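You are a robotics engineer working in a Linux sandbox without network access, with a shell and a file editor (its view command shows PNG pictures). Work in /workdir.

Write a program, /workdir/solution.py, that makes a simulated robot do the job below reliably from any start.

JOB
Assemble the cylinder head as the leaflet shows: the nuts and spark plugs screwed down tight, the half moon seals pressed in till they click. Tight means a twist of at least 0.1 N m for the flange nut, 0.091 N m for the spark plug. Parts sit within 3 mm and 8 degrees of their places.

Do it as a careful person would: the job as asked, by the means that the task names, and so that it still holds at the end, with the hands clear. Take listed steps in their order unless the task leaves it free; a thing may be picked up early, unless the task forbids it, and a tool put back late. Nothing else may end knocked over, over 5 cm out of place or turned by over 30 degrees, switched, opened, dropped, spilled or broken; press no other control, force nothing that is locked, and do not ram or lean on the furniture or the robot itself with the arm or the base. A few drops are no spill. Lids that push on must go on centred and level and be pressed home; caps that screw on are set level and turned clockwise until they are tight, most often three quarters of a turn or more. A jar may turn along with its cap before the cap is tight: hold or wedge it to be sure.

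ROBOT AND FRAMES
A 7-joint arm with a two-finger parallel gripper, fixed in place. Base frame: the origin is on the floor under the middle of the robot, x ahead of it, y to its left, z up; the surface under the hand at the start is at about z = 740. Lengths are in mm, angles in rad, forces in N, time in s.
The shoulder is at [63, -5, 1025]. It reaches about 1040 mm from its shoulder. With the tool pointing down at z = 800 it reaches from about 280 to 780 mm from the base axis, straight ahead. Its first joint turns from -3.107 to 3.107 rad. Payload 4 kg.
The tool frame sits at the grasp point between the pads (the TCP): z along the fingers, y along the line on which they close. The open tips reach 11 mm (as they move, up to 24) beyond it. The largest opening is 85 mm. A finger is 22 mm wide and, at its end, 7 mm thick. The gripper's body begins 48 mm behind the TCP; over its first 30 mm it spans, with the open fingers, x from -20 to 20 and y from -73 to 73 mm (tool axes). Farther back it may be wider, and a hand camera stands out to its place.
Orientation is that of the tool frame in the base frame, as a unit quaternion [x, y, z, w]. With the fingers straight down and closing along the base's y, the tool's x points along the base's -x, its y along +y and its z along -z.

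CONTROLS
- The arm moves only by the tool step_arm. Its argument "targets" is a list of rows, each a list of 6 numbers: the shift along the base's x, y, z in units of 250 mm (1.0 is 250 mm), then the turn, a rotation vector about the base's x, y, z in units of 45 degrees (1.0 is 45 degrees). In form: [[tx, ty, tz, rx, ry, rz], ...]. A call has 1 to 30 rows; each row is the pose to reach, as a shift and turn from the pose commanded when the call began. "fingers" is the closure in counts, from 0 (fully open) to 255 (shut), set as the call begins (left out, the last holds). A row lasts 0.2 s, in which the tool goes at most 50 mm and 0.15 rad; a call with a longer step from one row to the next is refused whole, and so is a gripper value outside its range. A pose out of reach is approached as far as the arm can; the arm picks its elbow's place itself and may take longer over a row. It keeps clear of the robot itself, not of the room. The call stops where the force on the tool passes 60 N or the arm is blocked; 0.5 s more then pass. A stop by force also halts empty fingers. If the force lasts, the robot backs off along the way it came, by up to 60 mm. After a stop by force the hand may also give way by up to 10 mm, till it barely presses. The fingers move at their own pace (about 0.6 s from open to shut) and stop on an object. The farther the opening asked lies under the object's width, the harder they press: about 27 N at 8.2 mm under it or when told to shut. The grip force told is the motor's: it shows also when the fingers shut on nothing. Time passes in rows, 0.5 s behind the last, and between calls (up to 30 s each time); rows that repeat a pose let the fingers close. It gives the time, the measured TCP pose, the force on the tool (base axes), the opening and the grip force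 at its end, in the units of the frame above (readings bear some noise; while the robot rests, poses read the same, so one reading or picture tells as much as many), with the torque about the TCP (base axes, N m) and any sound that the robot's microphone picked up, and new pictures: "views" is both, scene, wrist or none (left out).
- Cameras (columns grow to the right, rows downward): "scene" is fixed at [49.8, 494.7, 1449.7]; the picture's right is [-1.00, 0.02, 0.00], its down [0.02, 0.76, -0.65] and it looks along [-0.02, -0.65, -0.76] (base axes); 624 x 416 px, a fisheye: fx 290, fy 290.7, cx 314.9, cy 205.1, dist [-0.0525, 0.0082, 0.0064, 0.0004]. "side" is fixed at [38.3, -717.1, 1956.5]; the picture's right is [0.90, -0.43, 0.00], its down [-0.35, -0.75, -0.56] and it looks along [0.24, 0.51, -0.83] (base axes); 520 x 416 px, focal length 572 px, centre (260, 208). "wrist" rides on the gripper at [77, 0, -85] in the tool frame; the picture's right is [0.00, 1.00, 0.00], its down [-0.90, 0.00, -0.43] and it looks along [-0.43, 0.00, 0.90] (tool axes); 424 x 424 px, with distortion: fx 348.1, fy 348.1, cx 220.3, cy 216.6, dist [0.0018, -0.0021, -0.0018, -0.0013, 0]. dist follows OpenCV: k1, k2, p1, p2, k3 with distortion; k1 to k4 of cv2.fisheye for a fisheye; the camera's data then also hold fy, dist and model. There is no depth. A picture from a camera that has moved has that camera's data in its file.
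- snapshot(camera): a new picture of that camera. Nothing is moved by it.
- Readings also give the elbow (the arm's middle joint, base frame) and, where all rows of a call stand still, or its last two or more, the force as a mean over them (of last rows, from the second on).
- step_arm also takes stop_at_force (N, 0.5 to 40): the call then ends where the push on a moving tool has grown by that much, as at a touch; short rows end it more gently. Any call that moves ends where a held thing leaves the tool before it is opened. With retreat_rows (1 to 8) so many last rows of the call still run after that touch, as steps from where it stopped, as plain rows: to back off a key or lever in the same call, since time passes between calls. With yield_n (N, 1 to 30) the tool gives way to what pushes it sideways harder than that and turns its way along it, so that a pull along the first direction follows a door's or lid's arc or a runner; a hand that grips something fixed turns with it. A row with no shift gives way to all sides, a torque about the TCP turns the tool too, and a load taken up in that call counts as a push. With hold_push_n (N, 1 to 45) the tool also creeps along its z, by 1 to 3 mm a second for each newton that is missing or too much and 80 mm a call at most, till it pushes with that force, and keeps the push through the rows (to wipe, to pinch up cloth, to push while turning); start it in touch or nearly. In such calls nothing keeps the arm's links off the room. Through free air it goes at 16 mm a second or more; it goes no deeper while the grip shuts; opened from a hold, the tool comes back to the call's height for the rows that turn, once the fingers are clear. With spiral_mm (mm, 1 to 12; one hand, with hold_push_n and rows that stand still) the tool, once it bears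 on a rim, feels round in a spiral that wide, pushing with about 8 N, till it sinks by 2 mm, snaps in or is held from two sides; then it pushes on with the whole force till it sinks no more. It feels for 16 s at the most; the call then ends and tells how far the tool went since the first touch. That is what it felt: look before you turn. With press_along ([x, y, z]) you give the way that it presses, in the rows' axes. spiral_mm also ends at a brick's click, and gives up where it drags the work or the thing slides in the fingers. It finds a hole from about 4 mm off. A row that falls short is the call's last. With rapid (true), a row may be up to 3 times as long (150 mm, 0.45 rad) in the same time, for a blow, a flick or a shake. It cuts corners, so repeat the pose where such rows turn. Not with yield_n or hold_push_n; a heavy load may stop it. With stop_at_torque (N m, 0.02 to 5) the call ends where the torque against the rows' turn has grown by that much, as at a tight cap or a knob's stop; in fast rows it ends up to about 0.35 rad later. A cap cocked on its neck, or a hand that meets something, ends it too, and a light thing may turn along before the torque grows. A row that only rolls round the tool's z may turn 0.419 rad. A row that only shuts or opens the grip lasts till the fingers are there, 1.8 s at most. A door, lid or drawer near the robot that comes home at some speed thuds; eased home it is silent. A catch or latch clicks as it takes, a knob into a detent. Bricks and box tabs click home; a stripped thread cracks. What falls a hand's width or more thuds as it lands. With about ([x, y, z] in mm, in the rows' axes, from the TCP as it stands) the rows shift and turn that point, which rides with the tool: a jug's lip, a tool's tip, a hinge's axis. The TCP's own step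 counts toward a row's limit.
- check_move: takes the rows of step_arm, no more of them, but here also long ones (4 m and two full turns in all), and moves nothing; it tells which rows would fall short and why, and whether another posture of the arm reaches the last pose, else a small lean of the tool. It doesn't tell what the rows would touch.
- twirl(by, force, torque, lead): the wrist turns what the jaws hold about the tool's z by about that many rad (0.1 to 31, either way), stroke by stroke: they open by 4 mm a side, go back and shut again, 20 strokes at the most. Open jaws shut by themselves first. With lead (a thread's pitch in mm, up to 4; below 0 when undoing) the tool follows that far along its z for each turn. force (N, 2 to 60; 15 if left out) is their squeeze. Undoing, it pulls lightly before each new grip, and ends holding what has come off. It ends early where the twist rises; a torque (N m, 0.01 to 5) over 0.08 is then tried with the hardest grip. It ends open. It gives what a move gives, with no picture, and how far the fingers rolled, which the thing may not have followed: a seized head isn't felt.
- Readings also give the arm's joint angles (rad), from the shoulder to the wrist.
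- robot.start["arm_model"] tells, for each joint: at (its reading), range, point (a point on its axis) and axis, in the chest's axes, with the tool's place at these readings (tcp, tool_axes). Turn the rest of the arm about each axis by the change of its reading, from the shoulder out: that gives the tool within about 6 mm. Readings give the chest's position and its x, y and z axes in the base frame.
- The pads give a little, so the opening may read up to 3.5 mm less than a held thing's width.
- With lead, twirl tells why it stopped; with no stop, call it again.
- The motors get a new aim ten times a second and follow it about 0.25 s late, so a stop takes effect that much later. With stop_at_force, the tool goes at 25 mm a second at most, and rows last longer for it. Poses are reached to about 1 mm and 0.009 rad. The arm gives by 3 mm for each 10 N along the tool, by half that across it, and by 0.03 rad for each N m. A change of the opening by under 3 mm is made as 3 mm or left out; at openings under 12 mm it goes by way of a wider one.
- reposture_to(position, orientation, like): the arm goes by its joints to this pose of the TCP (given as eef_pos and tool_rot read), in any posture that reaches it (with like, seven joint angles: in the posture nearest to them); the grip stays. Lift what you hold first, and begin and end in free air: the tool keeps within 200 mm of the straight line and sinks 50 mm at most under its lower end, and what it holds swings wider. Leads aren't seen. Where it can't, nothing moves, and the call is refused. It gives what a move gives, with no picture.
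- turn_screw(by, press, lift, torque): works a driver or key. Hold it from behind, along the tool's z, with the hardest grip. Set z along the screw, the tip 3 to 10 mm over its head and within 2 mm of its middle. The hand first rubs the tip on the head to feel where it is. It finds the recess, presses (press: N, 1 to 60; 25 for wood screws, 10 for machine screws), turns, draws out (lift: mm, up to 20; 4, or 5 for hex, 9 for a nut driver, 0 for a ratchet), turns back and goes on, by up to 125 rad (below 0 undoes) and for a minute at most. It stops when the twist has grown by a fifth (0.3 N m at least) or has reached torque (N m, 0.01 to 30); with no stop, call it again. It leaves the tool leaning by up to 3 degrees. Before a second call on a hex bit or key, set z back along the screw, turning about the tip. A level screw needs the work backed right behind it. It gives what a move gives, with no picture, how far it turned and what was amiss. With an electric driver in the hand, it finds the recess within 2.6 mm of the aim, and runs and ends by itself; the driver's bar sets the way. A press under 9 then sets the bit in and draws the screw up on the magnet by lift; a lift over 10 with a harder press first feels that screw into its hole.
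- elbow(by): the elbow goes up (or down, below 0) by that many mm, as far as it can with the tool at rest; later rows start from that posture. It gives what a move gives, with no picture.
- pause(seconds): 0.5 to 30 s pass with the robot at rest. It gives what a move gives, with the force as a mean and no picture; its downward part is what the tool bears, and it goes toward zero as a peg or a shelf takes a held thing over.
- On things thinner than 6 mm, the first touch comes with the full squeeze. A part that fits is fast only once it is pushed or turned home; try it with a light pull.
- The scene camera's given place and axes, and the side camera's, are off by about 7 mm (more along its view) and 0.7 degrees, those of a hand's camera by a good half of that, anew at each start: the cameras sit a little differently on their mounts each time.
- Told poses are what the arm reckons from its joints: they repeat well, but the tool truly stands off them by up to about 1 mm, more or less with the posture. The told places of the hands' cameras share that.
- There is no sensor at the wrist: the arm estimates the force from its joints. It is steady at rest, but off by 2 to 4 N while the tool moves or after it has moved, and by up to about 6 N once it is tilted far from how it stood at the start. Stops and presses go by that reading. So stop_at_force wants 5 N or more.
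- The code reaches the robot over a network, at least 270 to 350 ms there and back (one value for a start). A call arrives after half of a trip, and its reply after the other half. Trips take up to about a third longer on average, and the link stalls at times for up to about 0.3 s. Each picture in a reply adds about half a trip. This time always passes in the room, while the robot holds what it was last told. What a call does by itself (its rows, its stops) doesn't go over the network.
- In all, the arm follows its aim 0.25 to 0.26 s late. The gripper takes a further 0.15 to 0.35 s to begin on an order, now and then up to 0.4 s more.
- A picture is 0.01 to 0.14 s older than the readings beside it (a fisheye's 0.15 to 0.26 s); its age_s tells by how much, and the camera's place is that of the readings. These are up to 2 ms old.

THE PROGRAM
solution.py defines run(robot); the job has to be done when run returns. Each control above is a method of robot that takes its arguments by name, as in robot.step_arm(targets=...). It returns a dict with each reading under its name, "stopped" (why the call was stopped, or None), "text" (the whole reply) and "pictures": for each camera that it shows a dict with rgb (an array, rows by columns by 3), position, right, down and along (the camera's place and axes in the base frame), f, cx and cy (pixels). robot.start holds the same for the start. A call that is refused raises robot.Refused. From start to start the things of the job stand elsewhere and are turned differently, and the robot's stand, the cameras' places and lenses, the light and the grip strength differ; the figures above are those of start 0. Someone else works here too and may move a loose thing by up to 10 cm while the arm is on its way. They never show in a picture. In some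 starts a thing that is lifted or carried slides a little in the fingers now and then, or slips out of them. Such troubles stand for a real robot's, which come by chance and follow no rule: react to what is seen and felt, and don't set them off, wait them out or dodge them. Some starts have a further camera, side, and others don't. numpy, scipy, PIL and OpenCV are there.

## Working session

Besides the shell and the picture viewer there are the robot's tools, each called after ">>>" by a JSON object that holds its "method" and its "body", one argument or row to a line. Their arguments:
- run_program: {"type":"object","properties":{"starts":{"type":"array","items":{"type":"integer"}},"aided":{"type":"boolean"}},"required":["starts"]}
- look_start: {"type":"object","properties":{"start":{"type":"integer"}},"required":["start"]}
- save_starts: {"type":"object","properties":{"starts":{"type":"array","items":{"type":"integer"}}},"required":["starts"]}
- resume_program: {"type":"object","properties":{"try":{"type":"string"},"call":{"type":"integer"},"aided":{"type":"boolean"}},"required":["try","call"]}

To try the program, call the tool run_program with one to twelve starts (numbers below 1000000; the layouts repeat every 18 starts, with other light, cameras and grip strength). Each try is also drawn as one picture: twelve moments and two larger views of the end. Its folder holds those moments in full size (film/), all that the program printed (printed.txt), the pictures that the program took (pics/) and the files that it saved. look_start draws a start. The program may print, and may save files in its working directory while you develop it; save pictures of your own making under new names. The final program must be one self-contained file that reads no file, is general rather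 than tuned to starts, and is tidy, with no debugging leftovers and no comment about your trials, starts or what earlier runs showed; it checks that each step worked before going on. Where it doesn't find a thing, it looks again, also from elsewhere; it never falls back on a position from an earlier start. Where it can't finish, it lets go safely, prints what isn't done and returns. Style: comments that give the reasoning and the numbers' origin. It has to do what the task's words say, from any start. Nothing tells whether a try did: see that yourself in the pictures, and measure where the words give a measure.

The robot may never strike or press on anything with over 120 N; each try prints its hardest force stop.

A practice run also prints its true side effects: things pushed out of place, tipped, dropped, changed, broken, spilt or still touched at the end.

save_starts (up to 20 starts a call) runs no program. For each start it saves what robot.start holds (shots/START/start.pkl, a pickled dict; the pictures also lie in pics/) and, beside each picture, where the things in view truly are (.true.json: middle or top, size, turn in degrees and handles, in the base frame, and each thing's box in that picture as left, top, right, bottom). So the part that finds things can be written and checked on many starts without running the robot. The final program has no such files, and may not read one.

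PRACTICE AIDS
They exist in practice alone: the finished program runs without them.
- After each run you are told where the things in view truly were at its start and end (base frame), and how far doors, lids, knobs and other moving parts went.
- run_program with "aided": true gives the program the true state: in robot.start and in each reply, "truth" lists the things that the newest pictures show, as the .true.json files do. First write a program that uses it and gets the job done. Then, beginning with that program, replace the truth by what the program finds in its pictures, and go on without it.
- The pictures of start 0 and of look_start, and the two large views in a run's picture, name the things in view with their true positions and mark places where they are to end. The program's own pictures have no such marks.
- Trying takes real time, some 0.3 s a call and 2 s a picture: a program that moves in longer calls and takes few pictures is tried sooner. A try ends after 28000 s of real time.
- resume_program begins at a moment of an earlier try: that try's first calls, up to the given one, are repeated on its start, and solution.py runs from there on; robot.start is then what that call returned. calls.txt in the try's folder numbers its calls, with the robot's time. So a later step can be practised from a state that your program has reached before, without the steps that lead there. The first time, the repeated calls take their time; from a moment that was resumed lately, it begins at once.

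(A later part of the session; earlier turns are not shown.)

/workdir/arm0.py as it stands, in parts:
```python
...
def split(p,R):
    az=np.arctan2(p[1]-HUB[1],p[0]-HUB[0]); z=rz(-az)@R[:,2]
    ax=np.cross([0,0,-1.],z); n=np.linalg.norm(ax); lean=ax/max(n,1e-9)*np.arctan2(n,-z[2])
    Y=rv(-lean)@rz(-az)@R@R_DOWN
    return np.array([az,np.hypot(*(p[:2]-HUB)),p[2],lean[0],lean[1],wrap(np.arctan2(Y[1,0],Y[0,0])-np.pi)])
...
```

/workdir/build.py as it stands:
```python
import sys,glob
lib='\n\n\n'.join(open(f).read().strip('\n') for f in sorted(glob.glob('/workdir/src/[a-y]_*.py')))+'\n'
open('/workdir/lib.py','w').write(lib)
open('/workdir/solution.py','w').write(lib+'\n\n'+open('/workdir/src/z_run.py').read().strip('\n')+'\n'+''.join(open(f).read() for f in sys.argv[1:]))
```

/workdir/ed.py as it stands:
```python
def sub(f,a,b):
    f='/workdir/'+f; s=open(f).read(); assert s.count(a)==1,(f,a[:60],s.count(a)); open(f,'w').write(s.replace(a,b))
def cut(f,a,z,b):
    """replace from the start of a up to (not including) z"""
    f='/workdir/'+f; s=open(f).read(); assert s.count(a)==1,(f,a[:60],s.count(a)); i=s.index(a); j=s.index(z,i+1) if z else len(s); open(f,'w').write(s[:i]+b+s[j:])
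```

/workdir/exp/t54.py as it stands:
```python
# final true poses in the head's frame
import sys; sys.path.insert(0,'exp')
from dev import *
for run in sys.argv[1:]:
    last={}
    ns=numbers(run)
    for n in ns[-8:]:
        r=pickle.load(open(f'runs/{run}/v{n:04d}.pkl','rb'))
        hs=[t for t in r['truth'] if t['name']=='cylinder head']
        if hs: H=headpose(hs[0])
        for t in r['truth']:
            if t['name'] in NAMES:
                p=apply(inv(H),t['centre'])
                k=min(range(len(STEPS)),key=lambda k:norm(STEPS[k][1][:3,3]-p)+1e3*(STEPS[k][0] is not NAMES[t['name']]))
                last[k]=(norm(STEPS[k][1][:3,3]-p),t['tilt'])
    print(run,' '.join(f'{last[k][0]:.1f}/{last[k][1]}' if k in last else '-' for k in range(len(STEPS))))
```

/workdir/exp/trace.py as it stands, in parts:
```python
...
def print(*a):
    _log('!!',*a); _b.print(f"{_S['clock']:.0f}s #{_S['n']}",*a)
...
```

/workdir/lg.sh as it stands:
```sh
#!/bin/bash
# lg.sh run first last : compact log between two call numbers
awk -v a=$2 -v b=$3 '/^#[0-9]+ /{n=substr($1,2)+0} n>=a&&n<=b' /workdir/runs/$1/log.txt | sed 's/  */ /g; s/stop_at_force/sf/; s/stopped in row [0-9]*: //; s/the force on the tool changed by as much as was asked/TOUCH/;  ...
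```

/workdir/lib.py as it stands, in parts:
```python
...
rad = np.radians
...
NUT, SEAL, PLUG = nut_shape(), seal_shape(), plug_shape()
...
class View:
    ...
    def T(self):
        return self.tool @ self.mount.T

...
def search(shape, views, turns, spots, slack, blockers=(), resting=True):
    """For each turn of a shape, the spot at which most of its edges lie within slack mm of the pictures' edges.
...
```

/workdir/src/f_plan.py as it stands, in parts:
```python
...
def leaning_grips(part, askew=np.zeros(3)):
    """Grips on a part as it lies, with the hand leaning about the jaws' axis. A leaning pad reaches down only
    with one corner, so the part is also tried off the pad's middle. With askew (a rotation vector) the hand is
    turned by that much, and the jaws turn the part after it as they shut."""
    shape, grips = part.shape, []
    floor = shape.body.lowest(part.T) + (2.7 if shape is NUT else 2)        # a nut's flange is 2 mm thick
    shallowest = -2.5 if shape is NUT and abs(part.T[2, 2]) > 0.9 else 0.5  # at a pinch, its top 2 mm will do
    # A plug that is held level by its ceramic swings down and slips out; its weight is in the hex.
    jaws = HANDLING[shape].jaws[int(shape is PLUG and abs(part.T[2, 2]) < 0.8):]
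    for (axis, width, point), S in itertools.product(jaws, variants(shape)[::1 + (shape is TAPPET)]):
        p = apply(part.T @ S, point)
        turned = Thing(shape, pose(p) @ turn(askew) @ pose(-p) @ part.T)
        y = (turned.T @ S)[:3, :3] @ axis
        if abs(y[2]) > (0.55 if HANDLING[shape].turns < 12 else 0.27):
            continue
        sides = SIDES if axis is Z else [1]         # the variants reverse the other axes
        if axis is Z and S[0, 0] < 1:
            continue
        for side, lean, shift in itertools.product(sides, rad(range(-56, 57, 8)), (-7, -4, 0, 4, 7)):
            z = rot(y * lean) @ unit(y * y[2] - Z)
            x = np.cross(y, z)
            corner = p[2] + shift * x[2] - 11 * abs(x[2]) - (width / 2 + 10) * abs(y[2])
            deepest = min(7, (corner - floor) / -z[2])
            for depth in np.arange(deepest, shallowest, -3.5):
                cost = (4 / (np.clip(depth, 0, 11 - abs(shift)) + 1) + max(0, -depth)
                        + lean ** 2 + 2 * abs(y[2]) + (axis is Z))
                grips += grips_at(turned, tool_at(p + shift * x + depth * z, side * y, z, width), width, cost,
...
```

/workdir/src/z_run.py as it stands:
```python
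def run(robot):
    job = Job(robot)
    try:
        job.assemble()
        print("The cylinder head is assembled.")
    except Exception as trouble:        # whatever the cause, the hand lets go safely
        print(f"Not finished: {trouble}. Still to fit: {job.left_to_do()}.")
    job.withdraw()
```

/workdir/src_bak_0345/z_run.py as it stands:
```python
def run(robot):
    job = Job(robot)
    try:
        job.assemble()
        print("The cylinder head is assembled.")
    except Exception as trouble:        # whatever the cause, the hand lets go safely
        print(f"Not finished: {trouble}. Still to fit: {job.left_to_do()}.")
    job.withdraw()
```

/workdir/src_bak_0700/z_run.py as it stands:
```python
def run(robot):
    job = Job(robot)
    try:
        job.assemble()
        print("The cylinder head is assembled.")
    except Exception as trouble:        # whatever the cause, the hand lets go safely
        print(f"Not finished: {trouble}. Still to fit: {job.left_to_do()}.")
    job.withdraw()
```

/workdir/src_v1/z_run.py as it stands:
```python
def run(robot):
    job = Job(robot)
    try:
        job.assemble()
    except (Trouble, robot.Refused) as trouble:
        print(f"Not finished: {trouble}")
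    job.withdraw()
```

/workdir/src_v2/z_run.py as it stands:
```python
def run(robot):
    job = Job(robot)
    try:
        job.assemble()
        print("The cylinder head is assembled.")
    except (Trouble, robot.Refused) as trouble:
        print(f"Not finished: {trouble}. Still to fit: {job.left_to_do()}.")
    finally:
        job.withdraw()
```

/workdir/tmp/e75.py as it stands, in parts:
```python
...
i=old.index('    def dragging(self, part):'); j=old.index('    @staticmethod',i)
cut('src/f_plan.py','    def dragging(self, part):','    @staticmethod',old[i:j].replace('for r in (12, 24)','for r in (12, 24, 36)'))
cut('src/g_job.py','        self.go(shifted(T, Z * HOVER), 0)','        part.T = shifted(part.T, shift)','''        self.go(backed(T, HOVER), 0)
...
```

```bash
cd /workdir && cat > tmp/g.py <<'E'
import re,glob,sys
for f in sorted(glob.glob('runs/044_*/log.txt')):
    L=open(f).read().split('\n'); last=''
    for i,l in enumerate(L):
        if l.strip().startswith('now'): last=l
        if 'restaging (' in l and 'None' not in l and 'flange nut' in last:
            nxt=[x for x in L[i+1:i+12] if x.startswith('!!') or 'pick<' in x and 'fingers' in x and 'go<' not in x]
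            w=[re.search(r'\] F .* w (\S+)',x).group(1) for x in nxt if x.startswith('#')][:1]
            pos=[re.search(r'(\[[^\]]*\]) F',x).group(1) for x in nxt if x.startswith('#')][:1]
            print(f[9:16],re.sub(r'\s+',' ',l.split('):')[1]).replace('array','').replace('np.float64','')[:110],'| tilt',last.split('tilt')[-1],pos,w,[x[16:50] for x in nxt if x.startswith('!!')][:1])
E
./py tmp/g.py
```

```text
start55  (([ -8. , 0. , 20.1, -82.9, -29.8, -93.6]), 26, (0.9485980500241558), ([ 5.67, -1.05, 26.45])) | tilt  96 ['[ 387.3 -233.4    3.7]'] ['15.7'] []
start55  (([ -7.3, -0. , 22.6, -166. , -7.9, -61. ]), 26, (1.1288368294737223), ([ 0.9 , -0.28, 29.28])) | tilt  0 ['[ 457.9 -214.7    6.4]'] ['12.9'] []
start55  (([ -6.9, 0. , 24.2, 180. , -8. , 180. ]), 26, (1.926376268138998), ([ 0.85, 0.14, 28.49])) | tilt  0 ['[ 116.8 -123.5    3.8]'] ['12.9'] []
start55  (([ 6.9, 0. , 24.2, 180. , -8. , 0. ]), 26, (1.9625630146382407), ([ 0.85, -0.14, 28.49])) | tilt  0 ['[  11.9 -120.     3.7]'] ['12.9'] []
start55  (([ -7.1, -0. , 22.2, -173. , -4. , -60.2]), 26, (0.9714413033498484), ([ 0.85, -0.14, 28.49])) | tilt  0 ['[356.3 -87.4  13. ]'] ['13.3'] []
start57  (([ -7. , 0. , 25.1, 179.6, 0.2, 120. ]), 26, (4.269003224822373), ([ 0.88, 0. , 30.67])) | tilt  0 ['[ -25.8 -124.8    6.1]'] ['13.3'] []
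start57  (([ -3.9, 0. , 23.8, 173.1, 4. , -60.2]), 26, (1.4891073541261501), ([ 0.84, 0.14, 28.49])) | tilt  0 ['[-123.7   74.3    4.6]'] ['12.7'] []
start57  (([ -6.9, -0. , 25. , 180. , -3.4, 180. ]), 26, (4.108135026157025), ([ 0.89, 0.07, 30. ])) | tilt  0 ['[ -23.2 -123.     6. ]'] ['13.3'] []
start68  (([ 7.7, 0. , 22.9, -137.8, 21.2, 68.3]), 26, (1.4902330219474058), ([ 2. , 0.7 , 28.89])) | tilt  45 ['[ 250.2 -266.6    8.2]'] ['13.3'] []
start68  (([ 6.9, -0. , 27.6, -172.9, 4.1, -119.8]), 26, (8.360246386307454), ([ 0.86, -0.14, 31.92])) | tilt  0 ['[90.4 78.4  9.4]'] ['0.0'] [' the jaws did not shut on the flan']
start68  (([ 3.9, -0. , 27.2, 180. , 6.2, 180. ]), 26, (8.969941162075129), ([ 0.86, -0.1 , 32.13])) | tilt  0 ['[87.7 72.1  9.9]'] ['0.0'] [' the jaws did not shut on the flan']
start70  (([ 6.9, -0. , 27.7, 180. , 8. , 180. ]), 26, (10.172277873932089), ([ 0.84, -0.14, 31.95])) | tilt  0 ['[52.7 97.9 10. ]'] ['0.0'] [' the jaws did not shut on the flan']
start70  (([ 7. , -0. , 21.7, 180. , 0. , 0. ]), 26, (0.8463117988285095), ([ 0.83, 0. , 27.2 ])) | tilt  0 ['[413.7 -68.3   2.4]'] ['12.8'] []
start70  (([ 6.9, 0. , 24.2, 173.1, -4. , 60.2]), 26, (1.7682025877494576), ([ 0.84, -0.14, 28.49])) | tilt  0 ['[107.8 -71.8  50.5]'] ['12.8'] []
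start70  (([ 3.7, -0. , 27.7, -180. , 19.8, -180. ]), 26, (10.90192288300457), ([ 0.96, -0.35, 30.28])) | tilt  0 ['[48.7 95.9 10.3]'] ['0.0'] [' the jaws did not shut on the flan']
start70  (([ 3.7, 0. , 27.6, -180. , 19.9, -180. ]), 26, (11.003230488383503), ([ 0.96, -0.35, 30.25])) | tilt  0 ['[44.5 97.6 10.6]'] ['0.0'] [' the jaws did not shut on the flan']
start70  (([ 6.9, 0. , 27.7, 180. , 8. , 180. ]), 26, (9.810859280765886), ([ 0.84, -0.14, 31.95])) | tilt  0 ['[52.6 99.7 10.1]'] ['0.0'] [' the jaws did not shut on the flan']
start70  (([ 6.9, 0. , 27.7, 180. , 8. , 180. ]), 26, (9.635749643266399), ([ 0.85, -0.14, 31.95])) | tilt  0 ['[52.3 99.9 10.1]'] ['0.0'] [' the jaws did not shut on the flan']
start70  (([ 3.7, 0. , 25.8, -166.1, 7.9, -119. ]), 22, (5.5514940111364215), ([ 0.9 , -0.28, 29.28])) | tilt  0 ['[43.3 96.2  8. ]'] ['12.8'] []
start70  (([ 6.7, 0. , 26.7, -180. , 16. , -180. ]), 26, (9.385702773974316), ([ 0.9 , -0.28, 29.28])) | tilt  0 ['[-109.3   78.6    9.5]'] ['0.0'] [' the jaws did not shut on the flan']
start70  (([ 6.7, -0. , 26.7, 180. , 16. , 180. ]), 26, (10.079128525643533), ([ 0.9 , -0.28, 29.28])) | tilt  0 ['[-109.5   77.6    9. ]'] ['0.0'] [' the jaws did not shut on the flan']
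start70  (([ 6.7, 0. , 26.7, -180. , 16. , -180. ]), 26, (10.162428775006095), ([ 0.9 , -0.28, 29.28])) | tilt  0 ['[-107.2   74.8    9.5]'] ['0.0'] [' the jaws did not shut on the flan']
start70  (([ -0.5, 0. , 26.2, -156.4, 13. , -117.3]), 26, (8.511619939697352), ([ 1.12, -0.45, 29.33])) | tilt  0 ['[43.8 73.6  8.5]'] ['13.2'] []
start70  (([ 6.9, 0. , 27.7, 180. , -8. , 0. ]), 26, (6.45797536970802), ([ 0.85, -0.14, 31.95])) | tilt  0 ['[  65.  -121.6    9. ]'] ['12.0'] []
```

```bash
cd /workdir && cat > tmp/e76.py <<'E'
from ed import *
sub('src/f_plan.py','shallowest = -2.5 if shape is NUT and abs(part.T[2, 2]) > 0.9 else 0.5  # at a pinch, its top 2 mm will do','shallowest = -0.8 if shape is NUT and abs(part.T[2, 2]) > 0.9 else 0.5  # at a pinch, its top 4 mm will do')
sub('src/f_plan.py','rad(range(-56, 57, 8)), (-7, -4, 0, 4, 7)):','rad(range(-56, 57, 8)), (-9, -7, -4, 0, 4, 7, 9)):')
E
./py tmp/e76.py && ./py build.py exp/trace.py; (timeout 550 ./py exp/t59.py 1 24 "flange nut" > tmp/s1.txt 2>&1 &) ; timeout 550 ./py exp/t59.py 2 24 "flange nut" > tmp/s2.txt 2>&1; sleep 25; cat tmp/s1.txt tmp/s2.txt; grep -h "restaging (" runs/040_*/log.txt | cut -c1-30 | sort | uniq -c | sort -k3 | tail -30
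```

```text
   flange nut 040_start45 [-50. -66.  53. 100.  -0. 147.] shelf
   flange nut 041_start69 [ -32. -115.    8.  100.   -0.  142.] 
   flange nut 040_start60 [ 40. -79.  50. 180.   0.  79.] shelf
   flange nut 040_start60 [ -64.   65.    8.  100.    0. -175.] 
   flange nut 040_start61 [-11.  65.   6. 180.  -0.  78.] 
   flange nut 041_start79 [-27.  68.   5. 180.   0. 134.] 
   flange nut 041_start66 [  72.  -65.   53.  100.   -0. -113.] shelf
   flange nut 041_start72 [ -79.  -64.   50.  180.    0. -145.] shelf
flange nut {'restage': 13, 'NONE': 8, 'drag': 3}
   flange nut 040_start47 [-166.  -80.    8.  100.    0.  -93.] 
   flange nut 041_start79 [ 77.  69.   8. 100.   0. 129.] 
   flange nut 040_start48 [ -12.  -61.   50.  180.    0. -128.] shelf
   flange nut 040_start60 [ 37. -66.  50.  -0.   0.  35.] shelf
   flange nut 041_start79 [  77. -117.    8.  100.   -0.  -44.] 
   flange nut 040_start61 [ 16. -65.  53. 100.   0. 148.] shelf
   flange nut 041_start66 [  19. -112.    6. -180.    0.   87.] 
flange nut {'restage': 17, 'NONE': 7}
      5    restaging (0.1s cpu): (arra
      1    restaging (0.2s cpu): (arra
      3    restaging (0.3s cpu): (arra
      1    restaging (0.4s cpu): (arra
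      1    restaging (0.5s cpu): (arra
      1    restaging (0.6s cpu): (arra
      2    restaging (0.8s cpu): (arra
      1    restaging (1.0s cpu): (arra
      2    restaging (1.1s cpu): (arra
```

```bash
cd /workdir && cat > tmp/e77.py <<'E'
from ed import *
sub('src/f_plan.py','rad(range(-56, 57, 8)), (-9, -7, -4, 0, 4, 7, 9)):','rad(range(-56, 57, 8)), (-7, -4, 0, 4, 7)):')
E
./py tmp/e77.py && ./py build.py exp/trace.py; rm -rf runs/042_* runs/043_*
```

```text
(no output)
```

>>> {"method": "run_program", "body": {
  "starts": [200,201,202,203,204,205],
  "aided": true
}}

```text
start 200: the program ran to its end; ended at 1990 s after 316 calls; force stops 0; side effects: none; picture: runs/045_start200/film.png
truly, at the start (base frame, mm): cylinder head middle [470.0, 350.0, 803.0], turned -83.0 degrees; bucket tappet middle [227.0, 559.0, 761.0], turned 41.0 degrees; bucket tappet middle [276.0, 523.0, 761.0], turned -45.0 degrees; bucket tappet middle [272.0, 619.0, 761.0], turned -45.0 degrees; bucket tappet middle [322.0, 569.0, 761.0], turned -45.0 degrees; camshaft middle [661.0, 187.0, 781.0], turned 45.0 degrees; cam bearing cap middle [738.0, -53.0, 749.0], turned 104.0 degrees; cam bearing cap middle [728.0, 46.0, 758.0], turned -73.0 degrees; flange nut middle [682.0, 119.0, 754.0], turned 134.0 degrees; flange nut middle [597.0, 13.0, 745.0], turned -170.0 degrees; flange nut middle [754.0, 204.0, 754.0], turned -124.0 degrees; flange nut middle [797.0, 3.0, 745.0], turned 76.0 degrees; spark plug middle [173.0, 520.0, 782.0], turned -45.0 degrees; spark plug middle [223.0, 470.0, 782.0], turned -45.0 degrees; half moon seal middle [169.0, 650.0, 749.0], turned 151.0 degrees; half moon seal middle [356.0, 741.0, 749.0], turned 175.0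 degrees
truly, at the end (base frame, mm): cylinder head middle [470.0, 350.0, 803.0], turned -83.0 degrees; bucket tappet middle [499.0, 306.0, 813.0], turned 70.0 degrees; bucket tappet middle [506.0, 251.0, 813.0], turned -14.0 degrees; bucket tappet middle [481.0, 455.0, 813.0], turned -14.0 degrees; bucket tappet middle [488.0, 400.0, 813.0], turned -13.0 degrees; camshaft middle [494.0, 353.0, 838.0], turned 97.0 degrees; cam bearing cap middle [485.0, 428.0, 847.0], turned -83.0 degrees; cam bearing cap middle [502.0, 279.0, 847.0], turned 97.0 degrees; flange nut middle [527.0, 281.0, 862.0], turned 168.0 degrees; flange nut middle [478.0, 275.0, 862.0], turned 170.0 degrees; flange nut middle [460.0, 424.0, 862.0], turned -71.0 degrees; spark plug middle [401.0, 402.0, 827.0], turned -81.0 degrees; spark plug middle [415.0, 283.0, 827.0], turned -84.0 degrees; half moon seal middle [476.0, 503.0, 830.0], turned 97.0 degrees; half moon seal middle [511.0, 203.0, 830.0], turned 97.0 degrees; cylinder head leaflet middle [659.0, 575.0, 873.0], turned -48.0 degrees
368s #101 Trying again: the bearing cap slipped out of the jaws.
1988s #315 The cylinder head is assembled.
1990s #316 end

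start 201: the program ran to its end; ended at 1950 s after 294 calls; force stops 0; side effects: none; picture: runs/045_start201/film.png
truly, at the start (base frame, mm): cylinder head middle [410.0, -18.0, 803.0], turned -92.0 degrees; bucket tappet middle [406.0, 329.0, 761.0], turned 56.0 degrees; bucket tappet middle [415.0, 260.0, 761.0], turned -92.0 degrees; bucket tappet middle [482.0, 328.0, 761.0], turned -92.0 degrees; bucket tappet middle [468.0, 286.0, 761.0], turned -102.0 degrees; camshaft middle [450.0, -235.0, 781.0], turned 0.0 degrees; cam bearing cap middle [409.0, -447.0, 749.0], turned 140.0 degrees; cam bearing cap middle [396.0, -332.0, 758.0], turned -99.0 degrees; flange nut middle [495.0, -307.0, 754.0], turned 150.0 degrees; flange nut middle [543.0, 66.0, 745.0], turned -79.0 degrees; flange nut middle [338.0, -370.0, 754.0], turned -40.0 degrees; flange nut middle [533.0, -463.0, 745.0], turned -12.0 degrees; spark plug middle [342.0, 332.0, 782.0], turned -92.0 degrees; spark plug middle [340.0, 262.0, 782.0], turned -92.0 degrees; half moon seal middle [422.0, 198.0, 750.0], turned -178.0 degrees; half moon seal middle [275.0, 236.0, 749.0], turned 38.0 degrees
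truly, at the end (base frame, mm): cylinder head middle [410.0, -17.0, 803.0], turned -92.0 degrees; bucket tappet middle [433.0, -65.0, 813.0], turned -76.0 degrees; bucket tappet middle [431.0, -121.0, 813.0], turned 144.0 degrees; bucket tappet middle [437.0, 85.0, 813.0], turned -37.0 degrees; bucket tappet middle [436.0, 28.0, 813.0], turned -44.0 degrees; camshaft middle [434.0, -18.0, 838.0], turned 88.0 degrees; cam bearing cap middle [432.0, -93.0, 847.0], turned 89.0 degrees; cam bearing cap middle [437.0, 56.0, 847.0], turned 89.0 degrees; flange nut middle [411.0, 58.0, 862.0], turned -138.0 degrees; flange nut middle [407.0, -92.0, 862.0], turned -140.0 degrees; flange nut middle [461.0, 56.0, 862.0], turned 40.0 degrees; flange nut middle [457.0, -94.0, 862.0], turned -20.0 degrees; spark plug middle [350.0, 44.0, 827.0], turned -151.0 degrees; spark plug middle [346.0, -76.0, 827.0], turned -150.0 degrees; half moon seal middle [439.0, 133.0, 830.0], turned 88.0 degrees; half moon seal middle [430.0, -169.0, 830.0], turned 88.0 degrees
1948s #293 The cylinder head is assembled.
1950s #294 end

start 202: the program ran to its end; ended at 1973 s after 314 calls; force stops 0; side effects: none; picture: runs/045_start202/film.png
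truly, at the start (base frame, mm): cylinder head middle [410.0, -382.0, 803.0], turned 64.0 degrees; bucket tappet middle [600.0, -146.0, 761.0], turned -71.0 degrees; bucket tappet middle [555.0, -161.0, 761.0], turned -141.0 degrees; bucket tappet middle [647.0, -193.0, 761.0], turned 86.0 degrees; bucket tappet middle [595.0, -212.0, 761.0], turned -141.0 degrees; camshaft middle [223.0, -555.0, 781.0], turned -45.0 degrees; cam bearing cap middle [131.0, -407.0, 749.0], turned 161.0 degrees; cam bearing cap middle [-33.0, -604.0, 749.0], turned -147.0 degrees; flange nut middle [129.0, -607.0, 754.0], turned -30.0 degrees; flange nut middle [257.0, -687.0, 754.0], turned -1.0 degrees; flange nut middle [245.0, -790.0, 745.0], turned 83.0 degrees; flange nut middle [40.0, -709.0, 745.0], turned 69.0 degrees; spark plug middle [562.0, -59.0, 782.0], turned -141.0 degrees; spark plug middle [508.0, -103.0, 782.0], turned -141.0 degrees; half moon seal middle [458.0, -79.0, 749.0], turned -139.0 degrees; half moon seal middle [750.0, -193.0, 750.0], turned 153.0 degrees
truly, at the end (base frame, mm): cylinder head middle [410.0, -382.0, 803.0], turned 64.0 degrees; bucket tappet middle [433.0, -279.0, 813.0], turned -172.0 degrees; bucket tappet middle [367.0, -414.0, 813.0], turned 121.0 degrees; bucket tappet middle [343.0, -464.0, 813.0], turned -11.0 degrees; bucket tappet middle [409.0, -330.0, 813.0], turned 125.0 degrees; camshaft middle [388.0, -372.0, 838.0], turned 64.0 degrees; cam bearing cap middle [421.0, -305.0, 847.0], turned 64.0 degrees; cam bearing cap middle [355.0, -440.0, 847.0], turned -116.0 degrees; flange nut middle [377.0, -450.0, 862.0], turned -41.0 degrees; flange nut middle [399.0, -294.0, 862.0], turned 14.0 degrees; flange nut middle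 [333.0, -428.0, 862.0], turned -164.0 degrees; flange nut middle [443.0, -316.0, 862.0], turned 78.0 degrees; spark plug middle [439.0, -464.0, 827.0], turned 155.0 degrees; spark plug middle [492.0, -356.0, 827.0], turned -144.0 degrees; half moon seal middle [322.0, -507.0, 830.0], turned -116.0 degrees; half moon seal middle [454.0, -236.0, 830.0], turned -116.0 degrees
1971s #313 The cylinder head is assembled.
1973s #314 end

start 203: the program ran to its end; ended at 1957 s after 307 calls; force stops 0; side effects: none; picture: runs/045_start203/film.png
truly, at the start (base frame, mm): cylinder head middle [358.0, -60.0, 803.0], turned -97.0 degrees; bucket tappet middle [365.0, 245.0, 761.0], turned -90.0 degrees; bucket tappet middle [370.0, 191.0, 761.0], turned 26.0 degrees; bucket tappet middle [430.0, 245.0, 761.0], turned -90.0 degrees; bucket tappet middle [430.0, 175.0, 761.0], turned -90.0 degrees; camshaft middle [400.0, -335.0, 781.0], turned 0.0 degrees; cam bearing cap middle [290.0, -569.0, 749.0], turned 7.0 degrees; cam bearing cap middle [494.0, -424.0, 758.0], turned -30.0 degrees; flange nut middle [435.0, -431.0, 754.0], turned 78.0 degrees; flange nut middle [512.0, -175.0, 745.0], turned -156.0 degrees; flange nut middle [553.0, -512.0, 745.0], turned -66.0 degrees; flange nut middle [407.0, -550.0, 745.0], turned -136.0 degrees; spark plug middle [290.0, 245.0, 782.0], turned -90.0 degrees; spark plug middle [290.0, 175.0, 782.0], turned -90.0 degrees; half moon seal middle [216.0, 234.0, 749.0], turned 180.0 degrees; half moon seal middle [570.0, 148.0, 749.0], turned -15.0 degrees
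truly, at the end (base frame, mm): cylinder head middle [358.0, -60.0, 803.0], turned -97.0 degrees; bucket tappet middle [388.0, -17.0, 813.0], turned -43.0 degrees; bucket tappet middle [395.0, 39.0, 813.0], turned 78.0 degrees; bucket tappet middle [376.0, -109.0, 813.0], turned 140.0 degrees; bucket tappet middle [369.0, -165.0, 813.0], turned 133.0 degrees; camshaft middle [382.0, -63.0, 838.0], turned 83.0 degrees; cam bearing cap middle [373.0, -137.0, 847.0], turned -98.0 degrees; cam bearing cap middle [392.0, 11.0, 847.0], turned 83.0 degrees; flange nut middle [348.0, -134.0, 862.0], turned 96.0 degrees; flange nut middle [397.0, -141.0, 862.0], turned -146.0 degrees; flange nut middle [367.0, 15.0, 862.0], turned -24.0 degrees; flange nut middle [416.0, 8.0, 862.0], turned -85.0 degrees; spark plug middle [289.0, -112.0, 827.0], turned 174.0 degrees; spark plug middle [304.0, 7.0, 827.0], turned -128.0 degrees; half moon seal middle [401.0, 87.0, 830.0], turned -97.0 degrees; half moon seal middle [363.0, -213.0, 830.0], turned 83.0 degrees
192s #50 Trying again: the jaws did not shut on the tappet as they should.
1955s #306 The cylinder head is assembled.
1957s #307 end

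start 204: the program ran to its end; ended at 1925 s after 301 calls; force stops 0; side effects: none; picture: runs/045_start204/film.png
truly, at the start (base frame, mm): cylinder head middle [486.0, 321.0, 803.0], turned -45.0 degrees; bucket tappet middle [191.0, 537.0, 761.0], turned -45.0 degrees; bucket tappet middle [221.0, 504.0, 761.0], turned -145.0 degrees; bucket tappet middle [237.0, 583.0, 761.0], turned -45.0 degrees; bucket tappet middle [278.0, 548.0, 761.0], turned 56.0 degrees; camshaft middle [626.0, 152.0, 781.0], turned 45.0 degrees; cam bearing cap middle [837.0, 119.0, 754.0], turned -126.0 degrees; cam bearing cap middle [791.0, 160.0, 758.0], turned 137.0 degrees; flange nut middle [629.0, 82.0, 754.0], turned -54.0 degrees; flange nut middle [599.0, -56.0, 745.0], turned -34.0 degrees; flange nut middle [469.0, 55.0, 745.0], turned -19.0 degrees; flange nut middle [752.0, 81.0, 754.0], turned -2.0 degrees; spark plug middle [138.0, 484.0, 782.0], turned -45.0 degrees; spark plug middle [187.0, 435.0, 782.0], turned -45.0 degrees; half moon seal middle [338.0, 717.0, 749.0], turned 164.0 degrees; half moon seal middle [150.0, 383.0, 749.0], turned 64.0 degrees
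truly, at the end (base frame, mm): cylinder head middle [486.0, 321.0, 803.0], turned -45.0 degrees; bucket tappet middle [537.0, 304.0, 813.0], turned -160.0 degrees; bucket tappet middle [431.0, 411.0, 813.0], turned -99.0 degrees; bucket tappet middle [471.0, 371.0, 813.0], turned -158.0 degrees; bucket tappet middle [576.0, 264.0, 813.0], turned -63.0 degrees; camshaft middle [503.0, 338.0, 838.0], turned 135.0 degrees; cam bearing cap middle [556.0, 284.0, 847.0], turned -45.0 degrees; cam bearing cap middle [451.0, 391.0, 847.0], turned 134.0 degrees; flange nut middle [469.0, 408.0, 862.0], turned -33.0 degrees; flange nut middle [538.0, 266.0, 862.0], turned -93.0 degrees; flange nut middle [433.0, 373.0, 862.0], turned 27.0 degrees; flange nut middle [574.0, 302.0, 862.0], turned -32.0 degrees; spark plug middle [484.0, 234.0, 827.0], turned -103.0 degrees; spark plug middle [400.0, 320.0, 827.0], turned -77.0 degrees; half moon seal middle [397.0, 445.0, 830.0], turned 134.0 degrees; half moon seal middle [609.0, 230.0, 830.0], turned -45.0 degrees
1922s #300 The cylinder head is assembled.
1924s #301 end

start 205: the program ran to its end; ended at 1884 s after 297 calls; force stops 0; side effects: none; picture: runs/045_start205/film.png
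truly, at the start (base frame, mm): cylinder head middle [441.0, -119.0, 803.0], turned 97.0 degrees; bucket tappet middle [416.0, 196.0, 761.0], turned -89.0 degrees; bucket tappet middle [402.0, 138.0, 761.0], turned -171.0 degrees; bucket tappet middle [481.0, 196.0, 761.0], turned -89.0 degrees; bucket tappet middle [481.0, 126.0, 761.0], turned -89.0 degrees; camshaft middle [450.0, -385.0, 781.0], turned 0.0 degrees; cam bearing cap middle [588.0, -519.0, 758.0], turned 33.0 degrees; cam bearing cap middle [467.0, -583.0, 749.0], turned 63.0 degrees; flange nut middle [433.0, -456.0, 754.0], turned -77.0 degrees; flange nut middle [390.0, -630.0, 745.0], turned -159.0 degrees; flange nut middle [302.0, -582.0, 745.0], turned -156.0 degrees; flange nut middle [461.0, -497.0, 754.0], turned 140.0 degrees; spark plug middle [341.0, 195.0, 782.0], turned -89.0 degrees; spark plug middle [341.0, 125.0, 782.0], turned -89.0 degrees; half moon seal middle [601.0, 254.0, 749.0], turned -164.0 degrees; half moon seal middle [604.0, 112.0, 749.0], turned 33.0 degrees
truly, at the end (base frame, mm): cylinder head middle [441.0, -119.0, 803.0], turned 97.0 degrees; bucket tappet middle [422.0, -168.0, 813.0], turned 157.0 degrees; bucket tappet middle [412.0, -75.0, 813.0], turned 88.0 degrees; bucket tappet middle [405.0, -19.0, 813.0], turned 156.0 degrees; bucket tappet middle [429.0, -224.0, 813.0], turned 170.0 degrees; camshaft middle [417.0, -122.0, 838.0], turned 97.0 degrees; cam bearing cap middle [425.0, -196.0, 847.0], turned 96.0 degrees; cam bearing cap middle [408.0, -47.0, 847.0], turned 97.0 degrees; flange nut middle [383.0, -50.0, 862.0], turned -74.0 degrees; flange nut middle [451.0, -193.0, 862.0], turned -130.0 degrees; flange nut middle [401.0, -199.0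, 862.0], turned -130.0 degrees; flange nut middle [433.0, -44.0, 862.0], turned 171.0 degrees; spark plug middle [509.0, -171.0, 827.0], turned -143.0 degrees; spark plug middle [495.0, -52.0, 827.0], turned -112.0 degrees; half moon seal middle [399.0, 29.0, 830.0], turned -84.0 degrees; half moon seal middle [435.0, -271.0, 830.0], turned -84.0 degrees
1881s #296 The cylinder head is assembled.
1884s #297 end
```

```bash
cd /workdir; ./py exp/t54.py 045_start200 045_start201 045_start202 045_start203 045_start204 045_start205; ./lg.sh 045_start203 44 54 220; grep -h twirl runs/045_start200/log.txt | cut -c1-420 | head -24
```

```text
045_start200 0.4/0 0.8/0 0.4/0 0.6/0 0.7/0 1.1/0 0.7/0 0.8/0 1.2/0 0.7/0 0.7/0 1.3/0 1.0/0 0.3/0 0.5/0
045_start201 0.3/0 1.3/0 1.2/0 1.1/0 0.5/1 1.4/0 1.2/0 0.5/0 0.6/0 1.2/0 1.3/0 0.7/0 1.9/0 1.2/0 1.3/0
045_start202 0.8/0 1.4/0 0.5/0 1.1/0 0.9/0 1.3/0 1.0/0 1.6/0 0.7/0 1.5/0 0.9/0 1.1/0 1.3/0 1.1/0 0.7/0
045_start203 1.2/0 1.1/0 0.5/0 0.4/0 0.7/0 1.6/0 0.9/0 1.5/0 1.0/0 0.8/0 0.8/0 1.5/0 0.8/0 0.7/0 0.3/0
045_start204 1.4/0 1.5/0 1.4/0 0.8/0 0.5/0 1.5/0 0.7/0 1.2/0 1.8/0 1.0/0 0.9/0 1.5/0 1.2/0 0.9/0 0.6/0
045_start205 1.3/0 1.4/0 0.4/0 0.4/0 0.7/0 1.8/0 0.7/0 0.8/0 1.2/0 0.7/0 1.0/0 1.5/0 1.2/0 1.3/0 0.7/0
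#44 174s go<look<measure_head 13 [12. 8.3 206.3] F [1.1 0.7 -0.6] w 85.0 PIC
 fit fit_head cylinder head n2 d=[0.1 -0.2 0. 0. -0. 0.1] m0.73 seen931
 measure_head: [382.5 -63.2 740. 0. -0. -97.4] TRUE d=[-1.2 0.2 0.5] yaw -97.0 tilt 0
 examine: tappet [-0.2 0.5 0. 0.1 1.2 -0.] 0 TRUE d=[-0.5 -0.2 0.] yaw -43.0 tilt 0
#45 178s go<look<look_closely 10 [-221.3 34.1 97.6] F [-0.6 0.7 -0.3] w 85.0 PIC
#46 181s go<look<look_closely 13 [-249.6 25.5 102.3] F [-0.4 1. 0.3] w 85.0 PIC
 review: was tappet [430.7 175.5 761.3 0.2 -0.5 32.4] m0.54 TRUE d=[-0.7 -0.5 -0.3] yaw -90.0 tilt 0 
 now tappet [430.7 175.3 760.7 -0. -0. 13.8] m0.66 TRUE d=[-0.7 -0.3 0.3] yaw -90.0 tilt 0
 direct: (array([0. , -0. , 26.9, 180. , 0. , 15.]), 38)
#47 186s go<reach_for<pick 2 {'fingers': 141} [-242.8 16.8 69.8] F [-0.2 0.4 0.1] w 38.5 PIC
 fit reach_for tappet n1 d=[-0.1 -0.3 -0.1 -0.1 -0.2 -1.4] m0.62 seen95
#48 189s reach_for<pick 10 {'sf': 8} [-242.8 17.7 24.6] F [0.2 1.4 0.3] w 38.5 
#49 190s jaws<pick 1 {'fingers': 207} [-242.8 17.8 23.3] F [0.2 1.5 0.3] w 15.7 PIC
#50 192s jaws<pick 1 {'fingers': 141} [-242.8 17.8 24.9] F [0.2 1.4 0.3] w 38.5
!! Trying again: the jaws did not shut on the tappet as they should.
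#51 193s recover 3 [-242.3 17.3 55.2] F [-0.8 0.2 0.5] w 38.5 
#52 196s go<look<look_closely 3 [-319. 17. 101.5] F [-0.5 0. -0.8] w 85.0 PIC
#53 199s go<look<look_closely 13 [-334.1 -8.9 98.] F [0.3 -0.1 -0.3] w 85.0 PIC
 scan: tappet [369.3 162.1 760.7 -0.9 0.8 9.4] m0.40 TRUE d=[-0.3 -0.1 0.3] yaw -100.0 tilt 0
 review: was tappet [430.8 245.1 761. 0.5 -0.2 2.] m0.66 TRUE d=[-0.8 -0.1 0.] yaw -90.0 tilt 0 
 now tappet [430.7 245.2 760.7 0. -0. 48.] m0.55 TRUE d=[-0.7 -0.2 0.3] yaw -90.0 tilt 0
 direct: (array([0. , 0. , 26.9, 180. , 0. , -15.]), 38)
#54 206s go<reach_for<pick 13 {'fingers': 141} [-311.6 9.2 69.9] F [0.6 1. 1.1] w 38.1 PIC
 fit reach_for tappet n1 d=[-0.2 -0. -0. -0.3 -0.1 3.1] m0.57 seen94
#161 629s screw_down<fasten twirl {'by': 31.0, 'lead': 1.25, 'torque': 0.15000000000000002} [-73.8 -24.6 123. ] F [-0.8  0.1  0.9] w 21.1  mean force: [0.01, 0.76, 0.93] fingers rolled: 15.708 strokes: 6
#162 700s screw_down<fasten twirl {'by': 31.0, 'lead': 1.25, 'torque': 0.15000000000000002} [-73.7 -25.1 119.6] F [-0.5  0.4 -0. ] w 21.1  mean force: [0.32, 0.45, -0.01] fingers rolled: 15.708 strokes: 6
#163 747s screw_down<fasten twirl {'by': 20.1312555474288, 'lead': 1.25, 'torque': 0.15000000000000002} [-74.4 -24.5 118. ] F [-0.9 -0.1 -0.3] w 21.1  mean force: [-0.12, 0.91, -0.34] fingers rolled: 6.301 strokes: 5 stopped: the twist at the wrist rose to the torque asked for
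#164 759s screw_down<fasten twirl {'by': 0.5, 'lead': 1.25, 'torque': 0.2} [-74.3 -24.9 118. ] F [ 0.1 -0.3 -0.2] w 21.1  mean force: [-0.35, -0.11, -0.23] fingers rolled: 0.035 strokes: 2 stopped: the twist at the wrist rose to the torque asked for
#188 894s screw_down<fasten twirl {'by': 31.0, 'lead': 1.25, 'torque': 0.15000000000000002} [-73.7  25.5 124.2] F [-0.4  0.1  1.4] w 21.1  mean force: [-0.05, 0.36, 1.38] fingers rolled: 15.533 strokes: 6
#189 964s screw_down<fasten twirl {'by': 31.0, 'lead': 1.25, 'torque': 0.15000000000000002} [-73.8  24.7 120. ] F [0.3 0.1 0.4] w 20.5  mean force: [0.3, -0.35, -0.4] fingers rolled: 15.708 strokes: 6
#190 1012s screw_down<fasten twirl {'by': 18.11267750922427, 'lead': 1.25, 'torque': 0.15000000000000002} [-74.1  25.4 118.8] F [-0.3 -0.2  1.1] w 21.1  mean force: [-0.2, 0.28, 0.97] fingers rolled: 6.51 strokes: 5 stopped: the twist at the wrist rose to the torque asked for
#191 1024s screw_down<fasten twirl {'by': 0.5, 'lead': 1.25, 'torque': 0.2} [-74.   25.4 118.8] F [ 0.1 -0.   0.8] w 21.1  mean force: [-0.05, -0.03, 0.77] fingers rolled: 0.035 strokes: 2 stopped: the twist at the wrist rose to the torque asked for
#205 1128s screw_down<fasten twirl {'by': 31.0, 'lead': 1.25, 'torque': 0.15000000000000002} [ 76.2 -24.  124.5] F [-0.  -0.   1.9] w 21.1  mean force: [-0.08, 0.02, 1.91] fingers rolled: 16.232 strokes: 6
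#206 1199s screw_down<fasten twirl {'by': 31.0, 'lead': 1.25, 'torque': 0.15000000000000002} [ 76.1 -23.7 121.6] F [-0.  -0.3  2.4] w 21.1  mean force: [-0.3, -0.08, 2.3] fingers rolled: 15.708 strokes: 6
#207 1237s screw_down<fasten twirl {'by': 27.689041973138814, 'lead': 1.25, 'torque': 0.15000000000000002} [ 76.6 -24.6 120.5] F [-0.7  0.7  2.9] w 20.5  mean force: [0.7, 0.89, 2.9] fingers rolled: 5.62 strokes: 4 stopped: the twist at the wrist rose to the torque asked for
#208 1249s screw_down<fasten twirl {'by': 0.5, 'lead': 1.25, 'torque': 0.2} [ 76.8 -24.7 120.6] F [-0.8 -0.8  2.4] w 21.1  mean force: [-0.81, 0.56, 2.47] fingers rolled: 0.035 strokes: 2 stopped: the twist at the wrist rose to the torque asked for
#222 1355s screw_down<fasten twirl {'by': 31.0, 'lead': 1.25, 'torque': 0.15000000000000002} [ 76.6  24.4 122.9] F [-1.   0.9  1.1] w 21.1  mean force: [0.95, 1.12, 0.95] fingers rolled: 16.057 strokes: 6
#223 1426s screw_down<fasten twirl {'by': 31.0, 'lead': 1.25, 'torque': 0.15000000000000002} [ 76.3  25.1 119.5] F [-0.8 -1.1  1.6] w 21.1  mean force: [-1.24, 0.65, 1.61] fingers rolled: 15.708 strokes: 6
#224 1465s screw_down<fasten twirl {'by': 20.153221203707695, 'lead': 1.25, 'torque': 0.15000000000000002} [ 76.3  25.7 118.8] F [0.6 0.5 2.1] w 21.1  mean force: [0.66, -0.45, 2.15] fingers rolled: 5.62 strokes: 4 stopped: the twist at the wrist rose to the torque asked for
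#225 1476s screw_down<fasten twirl {'by': 0.5, 'lead': 1.25, 'torque': 0.2} [ 77.1  25.4 118.5] F [-0.2 -0.1  1.5] w 21.1  mean force: [-0.13, 0.22, 1.57] fingers rolled: 0.035 strokes: 2 stopped: the twist at the wrist rose to the torque asked for
#294 1740s screw_down<fasten twirl {'by': 31.0, 'lead': 1.25, 'torque': 0.1365} [-59.6 -85.9  85.9] F [0.6 0.3 0.7] w 17.2  mean force: [0.42, -0.66, 0.77] fingers rolled: 15.708 strokes: 6
#295 1792s screw_down<fasten twirl {'by': 22.730821449398455, 'lead': 1.25, 'torque': 0.1365} [-60.2 -85.9  83.7] F [ 0.3 -0.5  0.9] w 16.1  mean force: [-0.41, -0.5, 0.9] fingers rolled: 8.936 strokes: 5 stopped: the twist at the wrist rose to the torque asked for
#296 1806s screw_down<fasten twirl {'by': 0.5, 'lead': 1.25, 'torque': 0.182} [-60.2 -85.5  83.5] F [ 0.3 -0.3  1.4] w 16.1  mean force: [-0.24, -0.34, 1.37] fingers rolled: 0.506 strokes: 2
#309 1908s screw_down<fasten twirl {'by': 31.0, 'lead': 1.25, 'torque': 0.1365} [ 60.9 -84.8  86.1] F [ 0.8  0.5 -0.4] w 16.1  mean force: [1.09, -0.64, -0.53] fingers rolled: 16.232 strokes: 6
#310 1960s screw_down<fasten twirl {'by': 21.29496506213939, 'lead': 1.25, 'torque': 0.1365} [ 61.4 -85.2  84.1] F [0.4 0.1 0.6] w 17.2  mean force: [0.08, -0.41, 0.62] fingers rolled: 8.762 strokes: 5 stopped: the twist at the wrist rose to the torque asked for
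#311 1973s screw_down<fasten twirl {'by': 0.5, 'lead': 1.25, 'torque': 0.182} [ 61.2 -85.2  84. ] F [0.7 0.  0.6] w 16.1  mean force: [0.08, -0.77, 0.6] fingers rolled: 0.506 strokes: 2
```

```bash
cd /workdir && ls && wc -l src/*.py && cat build.py && ls runs | tail -20
```

```text
__pycache__
arm0.py
base.py
build.py
crops.py
dev.py
ed.py
exp
fithead.py
fitlib.py
fitparts.py
hands.py
lg.sh
lib.py
mosaic.py
ov.py
ov.txt
pics
py
runs
shots
solution.py
src
src_bak_0100
src_bak_0345
src_bak_0700
src_v1
src_v2
start0
t1.py
t10.py
t11.py
t12.py
t13.py
t2.py
t3.py
t4.py
t5.py
t6.py
t7.py
t8.py
t9.py
tmp
viz.py
where.py
   162 src/a_geom.py
   199 src/b_models.py
   229 src/c_vision.py
   141 src/d_arm.py
   513 src/e_scene.py
   337 src/f_plan.py
   521 src/g_job.py
     8 src/z_run.py
  2110 total
import sys,glob
lib='\n\n\n'.join(open(f).read().strip('\n') for f in sorted(glob.glob('/workdir/src/[a-y]_*.py')))+'\n'
open('/workdir/lib.py','w').write(lib)
open('/workdir/solution.py','w').write(lib+'\n\n'+open('/workdir/src/z_run.py').read().strip('\n')+'\n'+''.join(open(f).read() for f in sys.argv[1:]))
040_start48
040_start60
040_start61
041_start62
041_start63
041_start66
041_start69
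041_start72
041_start79
044_start54
044_start55
044_start57
044_start68
044_start70
045_start200
045_start201
045_start202
045_start203
045_start204
045_start205
```

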